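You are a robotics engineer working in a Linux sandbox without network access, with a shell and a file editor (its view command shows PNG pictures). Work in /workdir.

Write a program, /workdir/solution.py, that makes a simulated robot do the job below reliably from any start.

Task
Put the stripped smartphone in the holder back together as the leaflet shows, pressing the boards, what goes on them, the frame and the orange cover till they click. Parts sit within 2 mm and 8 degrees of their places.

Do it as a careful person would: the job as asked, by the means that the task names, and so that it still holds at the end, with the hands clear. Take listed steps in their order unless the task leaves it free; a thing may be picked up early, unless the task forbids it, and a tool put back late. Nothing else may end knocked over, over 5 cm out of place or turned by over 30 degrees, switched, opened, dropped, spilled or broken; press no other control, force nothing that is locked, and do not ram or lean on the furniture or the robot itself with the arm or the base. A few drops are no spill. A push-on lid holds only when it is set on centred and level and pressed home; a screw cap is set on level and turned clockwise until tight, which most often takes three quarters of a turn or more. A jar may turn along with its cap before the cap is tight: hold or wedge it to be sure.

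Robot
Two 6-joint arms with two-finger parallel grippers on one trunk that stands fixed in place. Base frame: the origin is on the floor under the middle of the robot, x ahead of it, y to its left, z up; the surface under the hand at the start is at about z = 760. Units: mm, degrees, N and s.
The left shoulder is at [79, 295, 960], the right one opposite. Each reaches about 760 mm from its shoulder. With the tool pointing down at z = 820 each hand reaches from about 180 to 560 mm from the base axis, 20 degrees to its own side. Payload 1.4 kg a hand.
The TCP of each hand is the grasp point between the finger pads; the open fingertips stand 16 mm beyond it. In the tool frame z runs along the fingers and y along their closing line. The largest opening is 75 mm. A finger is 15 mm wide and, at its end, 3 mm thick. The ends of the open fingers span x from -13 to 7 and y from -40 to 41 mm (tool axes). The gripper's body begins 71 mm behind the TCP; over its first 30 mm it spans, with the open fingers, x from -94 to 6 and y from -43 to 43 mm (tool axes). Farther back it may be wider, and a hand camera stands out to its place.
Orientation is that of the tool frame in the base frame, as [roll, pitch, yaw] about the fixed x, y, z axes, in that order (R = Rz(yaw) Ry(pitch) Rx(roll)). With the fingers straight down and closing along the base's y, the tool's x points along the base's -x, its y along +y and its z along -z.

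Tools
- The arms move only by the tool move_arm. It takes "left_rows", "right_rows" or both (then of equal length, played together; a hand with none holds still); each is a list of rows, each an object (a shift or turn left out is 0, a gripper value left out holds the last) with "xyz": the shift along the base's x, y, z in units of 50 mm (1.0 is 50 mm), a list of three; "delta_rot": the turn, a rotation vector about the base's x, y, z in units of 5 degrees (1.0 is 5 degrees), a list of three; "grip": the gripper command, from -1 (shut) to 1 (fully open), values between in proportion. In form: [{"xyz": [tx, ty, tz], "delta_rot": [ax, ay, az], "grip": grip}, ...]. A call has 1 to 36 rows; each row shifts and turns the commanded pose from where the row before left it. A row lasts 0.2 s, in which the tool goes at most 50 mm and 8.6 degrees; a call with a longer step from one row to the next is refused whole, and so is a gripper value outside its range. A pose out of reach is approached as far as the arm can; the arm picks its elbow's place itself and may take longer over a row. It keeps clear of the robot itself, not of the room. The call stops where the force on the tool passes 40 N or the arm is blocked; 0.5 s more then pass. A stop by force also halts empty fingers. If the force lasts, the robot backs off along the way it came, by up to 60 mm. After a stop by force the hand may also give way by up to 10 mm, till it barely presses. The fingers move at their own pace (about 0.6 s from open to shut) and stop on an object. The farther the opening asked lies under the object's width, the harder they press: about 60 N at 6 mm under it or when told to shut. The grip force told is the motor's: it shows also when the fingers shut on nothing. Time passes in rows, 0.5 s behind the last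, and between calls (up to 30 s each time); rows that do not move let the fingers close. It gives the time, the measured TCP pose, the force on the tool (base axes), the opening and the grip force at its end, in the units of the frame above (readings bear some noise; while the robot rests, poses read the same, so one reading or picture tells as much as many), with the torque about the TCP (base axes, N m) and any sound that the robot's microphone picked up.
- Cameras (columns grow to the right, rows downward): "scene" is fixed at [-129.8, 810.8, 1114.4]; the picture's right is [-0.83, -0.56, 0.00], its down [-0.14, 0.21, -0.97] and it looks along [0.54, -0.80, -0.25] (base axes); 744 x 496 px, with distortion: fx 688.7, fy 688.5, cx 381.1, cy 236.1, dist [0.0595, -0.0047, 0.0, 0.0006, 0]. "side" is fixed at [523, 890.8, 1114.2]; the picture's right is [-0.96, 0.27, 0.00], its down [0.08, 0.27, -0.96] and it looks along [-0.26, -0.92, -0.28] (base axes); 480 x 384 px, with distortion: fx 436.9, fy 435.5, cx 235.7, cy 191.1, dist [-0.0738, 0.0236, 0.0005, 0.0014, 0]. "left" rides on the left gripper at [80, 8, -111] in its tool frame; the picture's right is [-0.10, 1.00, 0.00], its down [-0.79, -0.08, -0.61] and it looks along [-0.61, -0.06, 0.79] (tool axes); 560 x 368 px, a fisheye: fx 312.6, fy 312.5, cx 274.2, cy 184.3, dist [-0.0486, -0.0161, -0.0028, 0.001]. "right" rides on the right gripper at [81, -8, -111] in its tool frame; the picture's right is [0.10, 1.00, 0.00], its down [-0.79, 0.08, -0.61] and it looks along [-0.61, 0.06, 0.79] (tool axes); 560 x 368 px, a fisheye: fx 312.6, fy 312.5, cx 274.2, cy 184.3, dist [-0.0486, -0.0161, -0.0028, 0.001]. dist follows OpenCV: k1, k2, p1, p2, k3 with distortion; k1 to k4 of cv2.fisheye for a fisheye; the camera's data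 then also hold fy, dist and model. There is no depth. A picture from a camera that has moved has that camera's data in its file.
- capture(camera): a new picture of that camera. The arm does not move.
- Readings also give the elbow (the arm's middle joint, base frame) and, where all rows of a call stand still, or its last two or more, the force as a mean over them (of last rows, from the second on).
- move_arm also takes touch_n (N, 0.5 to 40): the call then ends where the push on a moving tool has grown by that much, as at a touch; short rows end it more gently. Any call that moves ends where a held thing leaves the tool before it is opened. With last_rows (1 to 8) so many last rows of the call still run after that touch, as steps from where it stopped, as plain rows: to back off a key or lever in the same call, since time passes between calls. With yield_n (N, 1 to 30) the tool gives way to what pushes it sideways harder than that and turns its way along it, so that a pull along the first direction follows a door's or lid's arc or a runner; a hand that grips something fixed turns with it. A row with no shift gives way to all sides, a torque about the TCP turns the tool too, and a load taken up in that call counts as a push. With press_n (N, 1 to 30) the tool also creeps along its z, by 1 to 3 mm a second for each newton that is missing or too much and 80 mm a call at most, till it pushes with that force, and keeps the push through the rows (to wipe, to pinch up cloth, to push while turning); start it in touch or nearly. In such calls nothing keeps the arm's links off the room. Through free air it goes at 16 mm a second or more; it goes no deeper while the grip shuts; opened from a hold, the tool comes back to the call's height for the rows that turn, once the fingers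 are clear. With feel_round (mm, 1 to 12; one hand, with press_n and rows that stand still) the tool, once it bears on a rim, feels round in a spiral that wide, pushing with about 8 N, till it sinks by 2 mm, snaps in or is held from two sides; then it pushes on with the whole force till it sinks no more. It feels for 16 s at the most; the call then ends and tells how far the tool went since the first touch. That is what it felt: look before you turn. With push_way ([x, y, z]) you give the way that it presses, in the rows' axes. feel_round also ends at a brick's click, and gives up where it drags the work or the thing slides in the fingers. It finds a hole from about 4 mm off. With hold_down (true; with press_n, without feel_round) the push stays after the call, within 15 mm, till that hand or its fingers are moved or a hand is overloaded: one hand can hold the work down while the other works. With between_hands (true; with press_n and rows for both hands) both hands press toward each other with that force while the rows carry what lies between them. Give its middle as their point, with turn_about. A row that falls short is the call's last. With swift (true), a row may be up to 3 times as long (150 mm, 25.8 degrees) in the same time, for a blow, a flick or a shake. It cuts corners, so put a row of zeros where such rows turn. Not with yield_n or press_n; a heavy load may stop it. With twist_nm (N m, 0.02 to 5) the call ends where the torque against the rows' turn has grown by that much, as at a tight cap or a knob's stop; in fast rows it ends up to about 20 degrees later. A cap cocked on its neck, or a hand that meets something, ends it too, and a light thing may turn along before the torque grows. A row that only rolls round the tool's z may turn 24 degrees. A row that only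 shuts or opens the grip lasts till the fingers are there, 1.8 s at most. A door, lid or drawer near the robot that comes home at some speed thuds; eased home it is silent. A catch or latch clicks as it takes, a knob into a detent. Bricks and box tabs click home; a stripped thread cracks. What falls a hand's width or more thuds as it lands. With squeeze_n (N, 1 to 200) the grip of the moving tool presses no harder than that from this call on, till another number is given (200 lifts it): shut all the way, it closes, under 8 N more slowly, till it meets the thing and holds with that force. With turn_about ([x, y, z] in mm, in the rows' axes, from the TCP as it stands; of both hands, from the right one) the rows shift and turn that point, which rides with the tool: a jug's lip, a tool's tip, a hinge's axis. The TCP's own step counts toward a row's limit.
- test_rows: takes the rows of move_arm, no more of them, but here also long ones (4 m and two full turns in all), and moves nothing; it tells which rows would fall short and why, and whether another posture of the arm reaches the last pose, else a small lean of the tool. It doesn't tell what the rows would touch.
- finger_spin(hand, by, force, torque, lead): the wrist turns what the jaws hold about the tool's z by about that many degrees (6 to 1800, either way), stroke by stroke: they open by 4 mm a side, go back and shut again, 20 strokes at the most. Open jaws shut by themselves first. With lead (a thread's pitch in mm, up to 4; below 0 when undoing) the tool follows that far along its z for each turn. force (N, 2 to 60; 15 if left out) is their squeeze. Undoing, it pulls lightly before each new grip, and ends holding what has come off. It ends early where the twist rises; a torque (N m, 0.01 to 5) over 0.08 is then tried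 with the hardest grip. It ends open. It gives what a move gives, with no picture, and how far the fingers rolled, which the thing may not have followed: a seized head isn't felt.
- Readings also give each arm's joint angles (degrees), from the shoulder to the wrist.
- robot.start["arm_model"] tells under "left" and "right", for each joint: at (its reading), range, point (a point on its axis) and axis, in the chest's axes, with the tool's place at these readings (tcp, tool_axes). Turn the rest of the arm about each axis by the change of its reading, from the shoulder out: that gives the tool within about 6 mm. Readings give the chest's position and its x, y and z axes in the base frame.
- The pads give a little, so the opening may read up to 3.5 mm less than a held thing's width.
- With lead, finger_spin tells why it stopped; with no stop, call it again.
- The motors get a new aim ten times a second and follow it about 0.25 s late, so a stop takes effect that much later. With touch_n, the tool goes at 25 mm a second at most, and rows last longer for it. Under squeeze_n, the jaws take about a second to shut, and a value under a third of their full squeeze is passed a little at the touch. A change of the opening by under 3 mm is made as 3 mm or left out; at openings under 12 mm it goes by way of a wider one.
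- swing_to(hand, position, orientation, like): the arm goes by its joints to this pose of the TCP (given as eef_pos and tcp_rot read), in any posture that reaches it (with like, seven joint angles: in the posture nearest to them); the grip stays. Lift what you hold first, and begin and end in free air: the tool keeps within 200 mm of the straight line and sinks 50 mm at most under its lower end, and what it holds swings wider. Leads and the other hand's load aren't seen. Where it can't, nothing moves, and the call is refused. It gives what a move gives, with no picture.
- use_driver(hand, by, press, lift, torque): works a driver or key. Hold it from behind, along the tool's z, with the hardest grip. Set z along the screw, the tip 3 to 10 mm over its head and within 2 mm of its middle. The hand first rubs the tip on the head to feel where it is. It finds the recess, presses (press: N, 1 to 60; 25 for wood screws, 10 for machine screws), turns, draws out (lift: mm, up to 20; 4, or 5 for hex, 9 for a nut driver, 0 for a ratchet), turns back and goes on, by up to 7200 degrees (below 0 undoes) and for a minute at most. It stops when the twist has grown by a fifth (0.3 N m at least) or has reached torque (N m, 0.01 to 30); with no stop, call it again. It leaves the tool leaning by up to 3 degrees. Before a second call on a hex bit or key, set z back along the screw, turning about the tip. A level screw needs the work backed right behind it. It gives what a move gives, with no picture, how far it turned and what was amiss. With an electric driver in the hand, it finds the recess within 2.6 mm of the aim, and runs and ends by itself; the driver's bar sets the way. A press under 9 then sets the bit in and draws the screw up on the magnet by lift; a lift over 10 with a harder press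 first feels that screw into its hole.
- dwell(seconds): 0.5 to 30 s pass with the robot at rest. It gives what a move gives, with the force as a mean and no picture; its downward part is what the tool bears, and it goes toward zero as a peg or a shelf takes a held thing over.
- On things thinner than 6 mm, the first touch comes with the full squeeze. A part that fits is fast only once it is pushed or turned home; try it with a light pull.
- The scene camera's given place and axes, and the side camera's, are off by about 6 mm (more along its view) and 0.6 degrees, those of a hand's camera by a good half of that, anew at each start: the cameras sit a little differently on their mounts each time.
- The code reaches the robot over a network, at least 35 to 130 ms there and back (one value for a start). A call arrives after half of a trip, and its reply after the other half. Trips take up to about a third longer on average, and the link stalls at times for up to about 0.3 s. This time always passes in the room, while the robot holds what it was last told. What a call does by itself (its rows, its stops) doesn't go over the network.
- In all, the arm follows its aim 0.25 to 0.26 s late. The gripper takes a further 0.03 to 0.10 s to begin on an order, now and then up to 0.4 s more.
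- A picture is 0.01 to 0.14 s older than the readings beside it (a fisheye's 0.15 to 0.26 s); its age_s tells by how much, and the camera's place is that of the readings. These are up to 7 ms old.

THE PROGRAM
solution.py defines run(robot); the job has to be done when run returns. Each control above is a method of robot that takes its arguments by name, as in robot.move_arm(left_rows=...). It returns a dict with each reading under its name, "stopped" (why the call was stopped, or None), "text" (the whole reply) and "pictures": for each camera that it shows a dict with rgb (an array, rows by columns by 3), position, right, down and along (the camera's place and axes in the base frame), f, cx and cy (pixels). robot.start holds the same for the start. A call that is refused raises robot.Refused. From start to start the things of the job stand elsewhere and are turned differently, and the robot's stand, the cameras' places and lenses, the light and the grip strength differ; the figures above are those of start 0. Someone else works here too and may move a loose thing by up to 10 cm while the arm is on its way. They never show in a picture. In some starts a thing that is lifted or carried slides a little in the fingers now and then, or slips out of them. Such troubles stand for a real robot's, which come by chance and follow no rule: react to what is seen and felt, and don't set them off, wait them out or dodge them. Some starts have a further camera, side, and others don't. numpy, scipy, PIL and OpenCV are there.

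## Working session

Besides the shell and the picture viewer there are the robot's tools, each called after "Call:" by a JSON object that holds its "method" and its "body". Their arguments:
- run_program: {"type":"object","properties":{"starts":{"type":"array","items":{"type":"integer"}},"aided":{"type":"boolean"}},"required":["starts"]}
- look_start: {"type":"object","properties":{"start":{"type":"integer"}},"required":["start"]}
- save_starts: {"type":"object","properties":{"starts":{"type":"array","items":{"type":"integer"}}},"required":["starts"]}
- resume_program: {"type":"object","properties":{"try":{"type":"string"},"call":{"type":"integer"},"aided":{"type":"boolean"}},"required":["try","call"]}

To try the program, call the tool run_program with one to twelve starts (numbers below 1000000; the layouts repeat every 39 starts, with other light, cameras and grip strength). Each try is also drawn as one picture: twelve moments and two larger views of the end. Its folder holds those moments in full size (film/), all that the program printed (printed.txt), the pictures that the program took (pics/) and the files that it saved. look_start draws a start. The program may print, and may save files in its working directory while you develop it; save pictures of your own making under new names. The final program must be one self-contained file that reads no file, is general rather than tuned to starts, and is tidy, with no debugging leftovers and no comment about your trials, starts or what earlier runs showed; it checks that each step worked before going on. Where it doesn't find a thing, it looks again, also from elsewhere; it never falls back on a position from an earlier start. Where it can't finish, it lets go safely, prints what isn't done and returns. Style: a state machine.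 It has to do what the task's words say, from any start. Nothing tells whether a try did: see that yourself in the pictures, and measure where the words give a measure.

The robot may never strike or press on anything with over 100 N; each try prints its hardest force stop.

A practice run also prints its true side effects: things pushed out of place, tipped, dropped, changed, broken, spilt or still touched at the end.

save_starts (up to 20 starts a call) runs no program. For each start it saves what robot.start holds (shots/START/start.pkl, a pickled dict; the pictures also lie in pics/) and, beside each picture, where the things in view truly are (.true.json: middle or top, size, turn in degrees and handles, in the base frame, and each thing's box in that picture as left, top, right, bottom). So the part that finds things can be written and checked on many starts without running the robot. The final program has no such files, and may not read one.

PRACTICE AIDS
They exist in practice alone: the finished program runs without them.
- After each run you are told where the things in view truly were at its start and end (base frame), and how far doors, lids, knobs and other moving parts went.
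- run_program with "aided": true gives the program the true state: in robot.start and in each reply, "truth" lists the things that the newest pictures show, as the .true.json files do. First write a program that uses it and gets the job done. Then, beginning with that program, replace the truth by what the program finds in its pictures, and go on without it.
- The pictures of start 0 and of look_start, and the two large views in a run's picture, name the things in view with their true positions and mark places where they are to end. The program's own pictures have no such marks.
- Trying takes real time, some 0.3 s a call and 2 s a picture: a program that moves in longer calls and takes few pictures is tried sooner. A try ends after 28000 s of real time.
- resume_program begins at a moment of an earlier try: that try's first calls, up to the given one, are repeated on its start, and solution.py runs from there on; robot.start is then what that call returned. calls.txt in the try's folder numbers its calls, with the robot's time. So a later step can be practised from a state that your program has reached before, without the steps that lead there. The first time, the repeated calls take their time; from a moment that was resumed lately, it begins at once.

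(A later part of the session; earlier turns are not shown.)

```bash
cd /workdir; cat solution.py; ls dev | head -100; ls runs | tail -15; wc -l dev/src/*
```

```text
import sys; sys.path.insert(0,'/workdir/dev')
def run(robot):
    import aid; aid.go(robot, cheat=False, limit=2600, most=8)
__pycache__
aid.py
an14.py
an14b.py
an16.py
ba.pkl
ba.py
bias.py
blk.py
build.py
bv.py
cal.py
cam.py
close.py
col.pkl
col.py
colfit.py
colres.py
colstat.py
data
data_true.pkl
dbg_chart.py
dbg_cmp.py
dbg_odd.py
devrun.py
ds.py
dyn.py
dyn2.py
e1.py
e2.py
e3.py
e4.py
e5.py
e6.py
ed.py
edge.py
exp1.py
exp2.py
fba.py
fric.py
fric2.py
fric3.py
fric4.py
fric5.py
fric6.py
fric7.py
fuse.py
fv.py
gba.pkl
gba.py
gba2.py
guard.py
heard.py
ins.py
kin.py
leaf.py
lg
lv.py
mkchk.py
mkdata.py
mktrue.py
mont.py
ortho.py
ov.py
over.py
pba.py
pba_battery.pkl
pba_charging.pkl
pba_clip.pkl
pba_cover.pkl
pba_earpiece.pkl
pba_frame.pkl
pba_headphone.pkl
pba_logic.pkl
pba_loud.pkl
pba_main.pkl
pba_motor.pkl
pba_selfie.pkl
pba_shield.pkl
pba_sim.pkl
pba_strip.pkl
pba_wide.pkl
ph.py
ph2.py
pl
plot.py
pops.py
pre.py
rc.py
reach.py
rn.py
s16_32.pkl
s16_9.pkl
sm.py
src
src_021
src_025
src_026
src_027
src_027b
029_start194
030_start195
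031_start195
032_start196
032_start197
032_start198
032_start199
032_start200
032_start201
032_start202
032_start203
032_start204
032_start205
032_start206
032_start207
   106 dev/src/10_geometry.py
   109 dev/src/20_shapes.py
   232 dev/src/25_parts.py
   299 dev/src/30_view.py
   342 dev/src/35_find.py
   441 dev/src/40_arm.py
   107 dev/src/50_grasp.py
   288 dev/src/60_plan.py
   645 dev/src/70_job.py
  2569 total
```

```bash
cd /workdir/dev; cp -r src src_033; cat aid.py; cat src/70_job.py
```

```text
"""dev: Job with a chosen subset of parts and true poses in place of the first survey"""
from pre import *
from t_plan import true_pose
import traceback
class Aided(Job):
    only=None;cheat=True;limit=2400;most=6
    @property
    def due(s):
        if s.robot.t>s.limit: return None
        return next((p for p in s.bench.parts if p not in s.bench.seated and p not in s.skipped and (s.only is None or p.name.split()[0] in s.only)),None)
    skipped=()
    def setback(s,then):
        if s.part and s.setbacks[s.part]>=s.most and not s.arm.gripped and 'board' not in s.part.name:
            P('SKIP',s.part.name);s.skipped+=(s.part,);s.arm.lift(10) if apply(s.arm.hand,TIP)[2]<45 else 0;return State.NEXT
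        return Job.setback(s,then)
    def survey(s):
        if s.surveys or not s.cheat: return Job.survey(s)
        s.surveys=1;TR=truth(devrun.startno())
        for p in s.bench.parts:
            q,tilt=true_pose(p,TR)
            if tilt>60: q=resting(p,q@turn('x',90 if tilt<130 else 180),q[:2,3],q[2,3])
            elif tilt>2: q=resting(p,q,q[:2,3],None)
            s.bench.note(p,q)
        s.doubtful={p for p,q in s.bench.poses.items() if q[2,2]<.999};return State.NEXT
def go(robot,cls=None,**kw):
    job=(cls or Aided)(devrun.Rec(robot));job.__dict__.update(kw)
    try: job.run()
    except Exception: P(traceback.format_exc());print('CRASH',traceback.format_exc()[-300:])
    P('END t',job.robot.t,'cpu',time.process_time(),'setbacks',{p and p.name:n for p,n in job.setbacks.items() if n});flush()
class Odd(Aided):
    cheat=False
    def __init__(s,robot):
        Aided.__init__(s,robot);TR=truth(devrun.startno());s.only=[]
        for p in s.bench.parts:
            t=[t for n,t in TR.items() if n.endswith(p.name)][0]
            if t['tilt']>9 or p.small and (over_mat(t['w'])<7 or t['tilt']>2): s.only.append(p.name.split()[0])
        P('ODD',s.only)
    def insert(s):
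        s.skipped+=(s.part,);P('DONE',s.part.name);s.hold=replace(s.hold,laid=None);return State.LAY_DOWN


# ---------------------------------------------------------------- the job

class State(enum.Enum):
    CALIBRATE, SURVEY, NEXT, EXAMINE, PLAN, PICK, LAY_DOWN, INSERT, CHECK, RUB, PRESS, REVIEW, AUDIT, RECOVER, \
        FINISH, DONE = range(16)


NUDGES = np.array([(0, 0, 0), (2, 0, 0), (-2, 0, 0), (0, 2, 0), (0, -2, 0), (2, 2, 0), (2, -2, 0), (-2, 2, 0), (-2, -2, 0)], float)
DRAG_LOAD = 4.0
PAD_GIVE = 1.1
MOST_SETBACKS = 12
SURVEY_STOPS = (((-90, 0, 0, 0), (-70, 110, 0, -10), (-70, 250, 15, -10), (-150, 260, 0, -15), (-150, 100, -20, -15),
                 (-40, 30, -30, 20)),
                ((-150, 20, 20, -10), (-20, 80, -45, 0), (10, 190, -20, 5), (-20, 310, 20, 0), (-130, 330, 30, -10),
                 (-160, 180, 0, -20)))      # the left hand's x, y, bearing and lean


class Job:
    """The state machine: each state is a method that returns the next one."""

    def __init__(self, robot):
        self.robot, self.bench = robot, Bench()
        self.sounds = Counter()
        self.arms = [Arm(robot, name, self.sounds) for name in ("left", "right")]
        self.planners, self.setbacks, self.layings = {}, Counter(), Counter()
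        self.part = self.hold = None
        self.held = None        # the part's pose in the hand
        self.crosswise = False      # whether it felt as if it lay a quarter turn from how it looks
        self.doubtful = set()       # the parts whose lie has to be seen from near by
        self.touches = []       # what the fingertips have done to the part since it was set down
        self.snaps = {}     # how many clicks had been heard when each part was picked
        self.springs = 0        # how often it has clicked and sprung out again under the fingertips
        self.audited = True     # whether the parts that don't click have been looked at since the last one went in
        self.suspects = None        # the parts still to be pressed again, after one was heard to come out
        self.unexplained = 0        # clicks that stayed missing even so
        self.examined = None, 0.0       # the part last seen from near by, and how surely
        self.lost_at = None     # where to look first for a part whose place is unknown
        self.shunned = []       # parts with places where they only seemed to be
        self.surveys = 0
        self.views = []

    def run(self):
        state = State.CALIBRATE
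        while state is not State.DONE:
            log(f"== {state.name} {self.part and self.part.name} t {self.robot.t} cpu {time.process_time():.0f}")  # dev
            try:
                state = getattr(self, state.name.lower())()
            except Exception as trouble:        # whatever it is, the hand is freed and the part taken up anew
                if not isinstance(trouble, Trouble): log("CRASH", __import__("traceback").format_exc()); print("CRASH", repr(trouble))  # dev
                log("TROUBLE", trouble, self.arm.reply["stopped"])  # dev
                state = self.setback(State.RECOVER) if state is not State.FINISH else State.DONE
        left = [part.name for part in self.bench.parts if part not in self.bench.seated]
        left += ["a part that came unclicked"] * (self.unexplained > 0)
        print("Not done: " + ", ".join(left) if left else "The phone is assembled.")

    def setback(self, then):
        self.setbacks[self.part] += 1
        return then if self.setbacks[self.part] <= MOST_SETBACKS else State.FINISH

    @property
    def planner(self):
        if self.part not in self.planners:
            self.planners[self.part] = Planner(self.bench, self.arms, self.part)
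        return self.planners[self.part]

    @property
    def due(self):
        return next((part for part in self.bench.parts if part not in self.bench.seated), None)

    @property
    def spare_clicks(self):
        """How many more parts are fast, by the sounds, than are taken for seated."""
        return self.sounds["snap"] - self.sounds["pop"] + self.unexplained - sum(part.clicks for part in self.bench.seated)

    @property
    def may_be_fast(self):
        """Whether the part has clicked since it was picked; it mustn't be pulled at then."""
        return self.part.clicks and self.sounds["snap"] > self.snaps.get(self.part, math.inf)

    # -- looking

    def use(self, arm):
        if arm is not self.arm:
            self.arm.park()
        self.arm = arm
        return arm

    def look(self):
        cargo = [apply(self.held, self.part.corners)] if self.arm.gripped else []
        view = self.arm.locate(self.arm.capture(), BENCH_EDGES, cargo)
        keep(view, self)  # dev
        return view

    def look_round(self, point, views, count):
        """Adds pictures of a point from other sides till there are so many."""
        def cost(option):
            effort, arm, _, sight = option
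            nearest = max((sight @ unit(view.eye - point) for view in views), default=0)
            return effort + 3 * (arm is not self.arm) + 0.12 * max(0, 50 - math.acos(min(nearest, 1)) / DEG)

        while len(views) < count:
            options = viewpoints(self.arms, point, 31 if over_holder(point, 45) else 14)
            if not options:
                raise Trouble("there is nowhere to look from")
            _, arm, q, _ = min(options, key=cost)
            self.use(arm).travel(q, FULL_OPENING)
            views = views + [self.look()]
            views[-1].target = point
        return views

    def sight(self, part, views):
        """How a part lies at or near its seat (None if it doesn't show there), and the views that tell."""
        goal = self.bench.seat(part)
        for count, least in ((2, 0.25), (4, 0.08)):
            views = self.look_round(apply(goal, part.middle), views, count)
            placed, score = find_on_phone(views, part, goal)
            log(f"  sight {part.name} score {score:.2f}", tw(inverse(goal) @ placed))  # dev
            for view in views: view.part = placed  # dev
            if score > least + 0.02 * apart(goal, placed)[0]:
                return placed, views
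        return None, views

    def others(self, parts):
        """The outlines of the holder and of all but these parts."""
        stands = [apply(placed, part.stand_corners) for part, placed in self.bench.stands.items() if part not in parts]
        return [HOLDER_CORNERS, KNOB_CORNERS, *stands, *(silhouette(part, placed) for part, placed in self.bench.poses.items()
                                                         if part not in parts)]

    def spot(self, views, expected, reach):
        """The part's pose, if it lies as expected and within reach of there."""
        part, middle = self.part, apply(expected, self.part.middle)
        if over_holder(middle):
            nudges = [(x, y, 0) for x, y in itertools.product((-2, 0, 2), repeat=2)]
            fit = best_fit(views, part, expected, certainty((2, 2, 0.4), (2, 2, 5)), nudges)
            log("  spot on holder", fit.share, fit.resemblance, tw(inverse(expected) @ fit.pose))  # dev
            return fit.pose if fit.share > 0.3 else None
        sights, swing = best_sights(sights_of(views, self.others([part])), part, middle), min(6, 80 / part.radius)
        find = sights and search(sights, part, middle, reach, swing * np.arange(-4, 5, 2), swing, expected,
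                                 apply(expected, part.corners)[:, 2].min())
        log("  spot", find and find.score, find and tw(inverse(expected) @ find.pose))  # dev
        if not find or find.score < 0.1:
            return None
        if part.small and quarter_turns(expected) != 1:
            flipped = find.pose @ shift(*part.middle) @ turn("x", 180) @ shift(*-part.middle)
            evidence = [compare(*sights[0], part, placed, np.zeros((1, 2)))[0][0] for placed in (find.pose, flipped)]
            if evidence[1] > evidence[0] + 0.1:
                log("  flipped?", evidence)  # dev
                return None
        return fit_lying(views, part, find.pose)

    def fit_held(self, views, slide, rise):
        """Refines the part's pose in the fingers, where it may have slid and risen by about so much."""
        closing, up = self.held[1, :3], (self.arm.hand @ self.held)[2, :3]
        along = unit(np.cross(closing, up))
        axes = np.array([along, closing, np.cross(along, closing)])
        to_axes = np.kron(np.eye(2), axes)
        information = to_axes.T @ certainty((slide, 0.3, rise), (0.6, 1.5, 0.8)) @ to_axes
        nudges = np.outer((0, 1.3, -1.3, 2.6, -2.6), axes[2]) if rise > 0.5 else np.zeros((1, 3))
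        fit = best_fit([self.arm.inside(view) for view in views], self.part, self.held, information, nudges)
        log(f"  held share {fit.share:.2f} like {fit.resemblance:.2f}", tw(inverse(self.held) @ fit.pose))  # dev
        self.held = fit.pose
        views[-1].part = views[-1].hand @ self.held  # dev
        return fit

    def settle_held(self, view, point, low, high):
        """Moves the held part along the line of sight, on which a picture says least, till a point of it is between two heights."""
        there = apply(view.hand @ self.held, point)
        sight = unit(there - view.eye)
        change = np.clip(there[2], low, high) - there[2]
        self.held = inverse(view.hand) @ shift(*(sight * np.clip(change / sight[2], -3, 3))) @ view.hand @ self.held
        if change: log("  settled", change)  # dev

    def tour(self, arm, stops):
        """Pictures over an arm's side of the bench, with the fingers at several openings."""
        views = []
        for x, y, bearing, lean in stops:
            postures = (arm.reach(hand_pose((x, y * arm.side, 100), bearing * arm.side, lean + more)) for more in (0, 10, 20, 30))
            q = next((q for q in postures if q is not None), None)
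            if q is not None:
                self.use(arm).travel(q, (70, 20, 45)[len(views) % 3])
                views.append(arm.capture())
        return views

    # -- states: finding things

    def calibrate(self):
        """Finds the mat, and learns how each hand and its camera truly stand."""
        pictures = self.robot.start["pictures"]
        if self.setbacks[None]:
            pictures = {name: self.robot.capture(camera=name)["pictures"][name] for name in pictures}
        mat = find_mat([View(picture) for picture in pictures.values()])
        if mat is None:
            for arm in self.arms:
                arm.play(arm.ramp([arm.aim + (arm.rest - arm.aim) / 3]))
            return self.setback(State.CALIBRATE)
        for arm in self.arms[::-1]:
            arm.base = inverse(mat)
            arm.park()
        for arm in self.arms:
            views = self.tour(arm, SURVEY_STOPS[0])
            arm.find_mount(views)
            self.views += [arm.locate(view, BENCH_EDGES) for view in views]
        for view in self.views: keep(view, self)  # dev
        return State.SURVEY

    def survey(self):
        """Looks for all loose parts over the whole bench."""
        bench = self.bench
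        if self.surveys:
            self.views = [arm.locate(view, BENCH_EDGES) for arm in sorted(self.arms, key=lambda arm: arm is not self.arm)
                          for view in self.tour(arm, SURVEY_STOPS[self.surveys % 2])]
            for view in self.views: keep(view, self)  # dev
        self.surveys += 1
        loose = [part for part in bench.parts if part not in bench.seated]
        found = take_stock(self.views, loose, self.others(loose), self.shunned, SURVEY_ROUNDS)
        for part, find in found.items():
            log(f"  found {part.name} {find.score:.2f} {find.level}", tw(find.pose))  # dev
            sure = find.score >= 0.45 and lies_plainly(part, find.pose)
            if sure or part in self.doubtful or part not in bench.poses:
                bench.note(part, find.pose)
                (self.doubtful.discard if sure else self.doubtful.add)(part)
        return State.NEXT

    def next(self):
        if self.spare_clicks < 0:
            return State.REVIEW
        self.part, self.suspects = self.due, None
        if self.part is None:
            return State.FINISH
        if self.part.clicks and not self.audited:
            return State.AUDIT
        return State.PLAN if self.part in self.bench.poses else self.setback(State.SURVEY)

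    def audit(self):
        """Makes sure that work beside them has left the small parts that don't click in their pockets."""
        bench, views, self.audited = self.bench, [], True
        for part in [part for part in bench.seated if part.small and not part.clicks]:
            views = [view for view in views if np.linalg.norm(view.target - part.seat[:3, 3]) < 45]
            placed, views = self.sight(part, views)
            if placed is None or not sits_well(part, to_twist(inverse(bench.seat(part)) @ placed)):
                self.part, self.touches, self.hold = part, [], None
                bench.seated.remove(part)
                self.planners.pop(part, None)
                return self.setback(State.CHECK)
< truncated lines 287-400 >
...corners)[:, 2].max()
                rise = top + 2.5 - apply(placed @ hand, tip_corners(self.hold.opening))[:, 2].min()
                arm.servo(shift(z=rise) @ placed @ hand, (1.5, 1.5, 2), 1.5)
                placed = self.refine(placed)
            arm.servo(shift(z=higher) @ placed @ hand, (1.2, 1.2, 0.45), 1.2)
            placed = self.refine(placed)
            miss = apply(arm.hand, TIP) - apply(placed @ hand, TIP)
            if np.linalg.norm(miss[:2]) < 2.3 and -1.2 < miss[2] < higher + 0.85:
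                break
            log("  off the grasp", arm.count, miss)  # dev
            near = np.linalg.norm(miss) < 2.3
        return placed

    def refine(self, placed):
        """The part's pose from a new picture, given one that is nearly right."""
        view = self.look()
        fit = best_fit([view], self.part, placed, lying(placed, 0.03, 0.05 if lies_flat(placed) else 2), 0.6 * NUDGES[:5])
        log(f"  near share {fit.share:.2f} like {fit.resemblance:.2f}", tw(inverse(placed) @ fit.pose))  # dev
        view.part = fit.pose  # dev
        return fit.pose if fit.share > 0.2 else placed

    def shut_on(self, placed):
        """Shuts the fingers on the part and sees how it sits in them; tells whether they hold it."""
        arm, grasp = self.arm, self.hold.grasp
        self.held = inverse(grasp.hand)
        self.held[[0, 2], 3] = (inverse(arm.hand) @ placed)[[0, 2], 3]
        arm.clicked, self.snaps[self.part] = False, self.sounds["snap"]
        arm.grip(0, grasp.grip.squeeze)
        felt = arm.opening + PAD_GIVE
        self.crosswise = self.part.near_square and abs(felt - 2 * self.part.half[1 - grasp.grip.axis]) < 0.4
        if arm.reply["stopped"] or arm.squeeze < 12 or not -1.5 < felt - grasp.grip.width < 1 or self.crosswise:
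            log("  missed", arm.opening - grasp.grip.width, arm.squeeze, arm.reply["stopped"])  # dev
            arm.grip(self.hold.opening, 10)
            return False
        arm.gripped = arm.opening
        self.fit_held([self.look()], 0.15, 1.5)
        return True

    def let_go(self, spare):
        """Eases off, opens by a little and rises; gives the part's pose as it was let go."""
        arm, width = self.arm, self.hold.grasp.grip.width
        arm.gripped = None
        if arm.clicked:     # a firm grip would lever it out again
            arm.play([arm.aim], 0, squeeze_n=2)
        arm.ease()
        placed, before = arm.hand @ self.held, arm.hand
        for _ in range(3):      # a smaller change of the opening would go by way of a wider one
            arm.grip(min(max(width + spare, arm.opening + 3.5), FULL_OPENING), 10)
            log("  opened", arm.opening - width, arm.squeeze, arm.hand[:3, 3] - before[:3, 3], dict(self.sounds))  # dev
            if arm.squeeze < 6 and arm.opening > width + 1:
                break
        arm.lift(18)
        self.touches, self.springs = [], 0
        return placed

    def lay_down(self):
        part, hold, arm = self.part, self.hold, self.arm
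        if hold.laid is None:
            self.hold = hold = self.planner.lay_down([replace(hold, cost=0.0)])
            if hold is None:
                raise Trouble("there is no room to lay the part down")
        hand = hold.laid @ hold.grasp.hand
        arm.travel(arm.joints_for(shift(z=HOVER) @ hand))
        self.look()
        arm.servo(shift(z=6) @ hand, (3, 3, 2), 2)
        arm.land(apply(arm.hand @ self.held, part.corners)[:, 2].min(), 1.0)
        middle = apply(self.let_go(hold.opening - hold.grasp.grip.width), part.middle)
        self.bench.poses[part] = resting(part, hold.settled, middle, 0.0)
        if hold.grasp.laying and abs(hold.grasp.lean) > 42:
            self.doubtful.add(part)
        self.layings[part] += 1
        return self.setback(State.NEXT) if self.layings[part] > 3 else State.NEXT

    def land_corner(self, corner, wanted, accept):
        """Sets a point of the held part down over its seat; gives by how much it is off, if that is accepted."""
        part, arm, goal = self.part, self.arm, self.bench.seat(self.part)
        outward = (goal @ inverse(self.held))[:2, 2]
        bias = -3.5 * max(0.0, np.linalg.norm(outward) - 0.35) * unit(outward)      # a leaning hand lands farther out
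        arm.servo(shift(z=part.rim + 4.5) @ goal @ wanted @ inverse(self.held), (1.5, 1.5, 2), 1.2, apply(self.held, corner))
        self.views = self.views[-1:] + [self.look()]
        self.fit_held(self.views, 0.6, 0.6)
        for _ in range(3):
            point = apply(self.held, corner)
            arm.servo(goal @ shift(*bias, part.rim + 1.6) @ wanted @ inverse(self.held), (0.7, 0.7, 1.1),
                      np.clip(30 / part.radius, 0.35, 1), point)
            hover = apply(inverse(goal) @ arm.hand, point) - apply(wanted, corner)  # dev
            arm.land(apply(inverse(goal) @ arm.hand, point)[2], part.rim + 0.5, point)
            view = self.look()
            self.settle_held(view, corner, goal[2, 3] - 0.3, math.inf)
            placed = inverse(goal) @ view.hand @ self.held
            miss = apply(placed, corner) - apply(wanted, corner)
            view.part = goal @ placed  # dev
            log("  landed", arm.count, hover, "->", miss, f"yaw {heading(placed):.1f}")  # dev
            if accept(miss[:2], heading(placed)):
                return miss[:2]
            bias -= 0.5 * np.clip(miss[:2], -2, 2)
            arm.lift(part.rim + 2.5 - miss[2])
        return None

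    def drag(self, point, way, room, first):
        """Draws a point of the hand along x and y in turn, this far to a wall each; tells whether the walls held it."""
        arm, axes = self.arm, self.bench.seat(self.part)[:3, :3]
        start, pull = apply(arm.hand, point), np.array([0, 0, -DRAG_LOAD])
        arm.bear([axes @ pull], point)
        for axis in (first, 1 - first):
            trace = []  # dev
            for force in np.arange(1.8, 7.5, 0.8):
                pull[axis] = way[axis] * force
                arm.bear([axes @ pull], point)
                beyond = way * (axes.T @ (apply(arm.hand, point) - start))[:2] - room
                trace.append(beyond[axis])  # dev
                if beyond.max() > 5.5 or beyond.min() < -room.max() - 4:
                    log("  slid", axis, np.array(trace), beyond)  # dev
                    return False
                if beyond[axis] > 0.5 * force + 0.3:
                    break
            log("  dragged", axis, np.array(trace))  # dev
            pull[axis] = way[axis] * 2.0
        arm.bear([axes @ pull], point)
        return True

    def seek(self, way, first):
        """One try at getting the held part into its seat; tells whether it seems to be in."""
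        part, arm, goal = self.part, self.arm, self.bench.seat(self.part)
        inward, short = way * part.guide.value, np.abs(part.shortfall)
        wanted = entry(part, way, self.hold.raised)
        if part.guide is Guide.NOTHING:
            return self.land_corner(np.zeros(3), wanted, lambda miss, yaw: np.abs(miss).max() < 1.3
                                    and abs(yaw) * DEG * part.radius < 0.7) is not None
        corner = np.array([*way * part.half, 0])
        miss = self.land_corner(corner, wanted, lambda miss, _: np.all((inward * miss < short - 0.6) & (inward * miss > -2.6)))
        point = apply(self.held, corner)
        if miss is None or not self.drag(point, inward, short - inward * miss, first):
            return False
        view = self.look()
        view.part = view.hand @ self.held  # dev
        off, doubt = (apply(inverse(goal) @ view.hand, point) - corner) * [*inward, 1], blur(view, goal[:3, 3])
        log("  cornered", way, off, f"yaw {heading(inverse(goal) @ view.hand @ self.held):.1f}")  # dev
        if np.any(off[:2] < -1.5 * doubt) or np.any(off[:2] > 2.2 * doubt):
            return False
        if self.hold.raised:        # the far side will drop in as it is let go
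            return True
        level = pose(goal[:3, :3], apply(arm.hand, point) - goal[:3, :3] @ corner - 0.5 * UP) @ inverse(self.held)
        stops = arm.line(level, point)
        pull = 1.5 if part.guide is Guide.LID else 2.5 + 1.2 * (off[:2] < -0.8)     # a lid would draw the phone along
        push = goal[:3, :3] @ [*pull * inward, -6]
        arm.bear([push] * len(stops), point, stops)
        arm.bear([push, -6 * UP], self.held[:3, 3])
        view = self.look()
        view.part = view.hand @ self.held  # dev
        place = (inverse(goal) @ view.hand @ self.held)[:3, 3]
        log("  level", tw(inverse(goal) @ view.hand @ self.held))  # dev
        riding = place[2] - off[2] > (2.5 if part.clicks else 0.95)
        return arm.clicked or not riding and np.all(np.abs(place[:2]) < 2.0 * doubt)

    def push_home(self, point):
        """Presses ever harder till it clicks."""
        for forces in ((10, 14, 18, 21, 24), (24, 27, 30, 32)):
            if not self.arm.clicked:
                with contextlib.suppress(Blocked):
                    self.arm.bear([-force * UP for force in forces], point)
                log("  pressed", self.arm.force, self.arm.clicked, apply(self.arm.hand, point) - self.bench.seat(self.part)[:3, 3])  # dev

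    def insert(self):
        part, hold, arm, goal = self.part, self.hold, self.arm, self.bench.seat(self.part)
        arm.travel(arm.joints_for(shift(z=part.rim + 10) @ goal @ turn("y", -hold.raised) @ hold.grasp.hand))
        self.views = [self.look()]
        log("  q", arm.q / DEG)  # dev
        for attempt in range(5):
            first = 0 if part.shell else attempt % 2
            if self.seek(hold.ways[attempt % len(hold.ways)], first) or self.may_be_fast:
                firm = part.clicks and not part.thin and not hold.raised
                if firm:
                    self.push_home(self.held[:3, 3])
                if self.may_be_fast or not firm or attempt:
                    return self.release()
            arm.lift(part.rim + 5)
        self.planner.blame(hold)
        return self.setback(State.LAY_DOWN)

    def release(self):
        """Lets go of the part over its seat."""
        self.bench.poses[self.part] = self.bench.seat(self.part)
        self.let_go(self.planner.widest(self.hold.grasp))
        return State.CHECK

    def check(self):
        """Sees how the part lies after it was let go over its seat, and what is still to be done to it."""
        part, arm, goal = self.part, self.arm, self.bench.seat(self.part)
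        if self.may_be_fast and self.spare_clicks > 0:
            return self.seated()
        arm.grip(min(2 * part.radius + 40, FULL_OPENING), 45)
        placed, _ = self.sight(part, [self.look()])
        off = np.zeros(6) if placed is None else to_twist(inverse(goal) @ placed)
        aside, pressed = np.abs(off[:2]).max(), self.touches[-1:] == [State.PRESS]
        if self.may_be_fast and (not part.small if placed is None else aside < 1.8):
            return self.seated() if pressed and self.springs != 1 else State.PRESS
        if placed is None:
            return self.setback(State.EXAMINE)
        self.bench.poses[part] = placed
        if not part.clicks and sits_well(part, off):
            return self.seated()
        swing = abs(off[5]) * (part.symmetry <= 4)
        if swing < min(10, 120 / part.radius) * DEG and len(self.touches) < 4:
            ends = aside + swing * part.radius * part.long * (not part.shell)
            if part.clicks and ends < (1.3 if part.guide is Guide.POCKET else 2.0) and not pressed:
                return State.PRESS
            if part.guide is Guide.POCKET and aside < min(3.5, 0.65 * min(part.half)) and self.touches.count(State.RUB) < 2:
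                return State.RUB
        if self.hold:
            self.planner.blame(self.hold)
        return self.setback(State.PLAN)

    def seated(self):
        self.bench.poses[self.part] = self.bench.seat(self.part)
        self.bench.seated.append(self.part)
        self.audited &= self.part.clicks
        return State.NEXT

    def touch(self, state):
        """Sets the fingertips lightly on the part as it lies over its seat; gives the point of the hand that bears."""
        part, placed = self.part, self.bench.seat(self.part)
        self.touches.append(state)
        placed[:2, 3] = self.bench.poses[part][:2, 3]
        arm, hand, point = self.planner.press_pose(placed)
        self.use(arm).travel(arm.joints_for(shift(z=8) @ hand), part.press_opening)
        self.look()
        arm.servo(shift(z=4) @ hand, (1, 1, 1.2), 1, point)
        arm.clicked = False
        arm.land(apply(arm.hand, point)[2] - apply(hand, point)[2], 2.7, point)
        return point

    def rub(self):
        """Draws a part that rides on its seat's rim into the seat with the fingertips."""
        off = to_twist(inverse(self.bench.seat(self.part)) @ self.bench.poses[self.part])
        lean = off[:2] + 0.5 * self.part.half * [-off[4], off[3]]       # it rides up on the side to which it is off
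        way, point = -lean / np.abs(lean).max(), self.touch(State.RUB)
        start = apply(self.arm.hand, point)
        far = 3.5 if self.part.guide is Guide.POCKET else np.linalg.norm(off[:2])
        for force in (1.5, 2.3, 3.1, 3.9, 4.7):
            self.arm.bear([[*force * way, -DRAG_LOAD]], point)
            log("  rubbed", way, apply(self.arm.hand, point) - start)  # dev
            if np.linalg.norm((apply(self.arm.hand, point) - start)[:2]) > far:
                break
        self.arm.lift(18)
        return State.CHECK

    def press(self):
        """Presses the part home with the fingertips."""
        before = self.sounds["snap"]
        self.push_home(self.touch(State.PRESS))
        self.arm.lift(18)
        self.springs = self.springs + 1 if self.sounds["snap"] > before and not self.arm.clicked else 0
        if self.springs > 1:        # so it is loose, and may be picked again
            self.snaps[self.part] = self.sounds["snap"]
        return State.CHECK

    def recover(self):
        """Gets the hand free after something went wrong."""
        part, arm = self.part, self.arm
        if arm.gripped and self.may_be_fast:
            return self.release()
        if self.lost_at is None and not arm.gripped:
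            self.lost_at = apply(arm.hand, TIP) * [1, 1, 0]
        if apply(arm.hand, TIP)[2] < 45:
            arm.lift(15)
        if arm.gripped:
            self.planner.blame(self.hold)
            self.hold = replace(self.hold, laid=None)
            return State.LAY_DOWN
        if part in self.bench.poses and over_holder(self.bench.poses[part][:3, 3]):
            return State.CHECK
        return State.EXAMINE if part else State.CALIBRATE

    def finish(self):
        """Lets go of whatever is held, low over the bench, and clears the hands away."""
        arm = self.arm
        if arm.gripped:
            self.lay_down()
        arm.park()
        return State.DONE


def run(robot):
    Job(robot).run()
```

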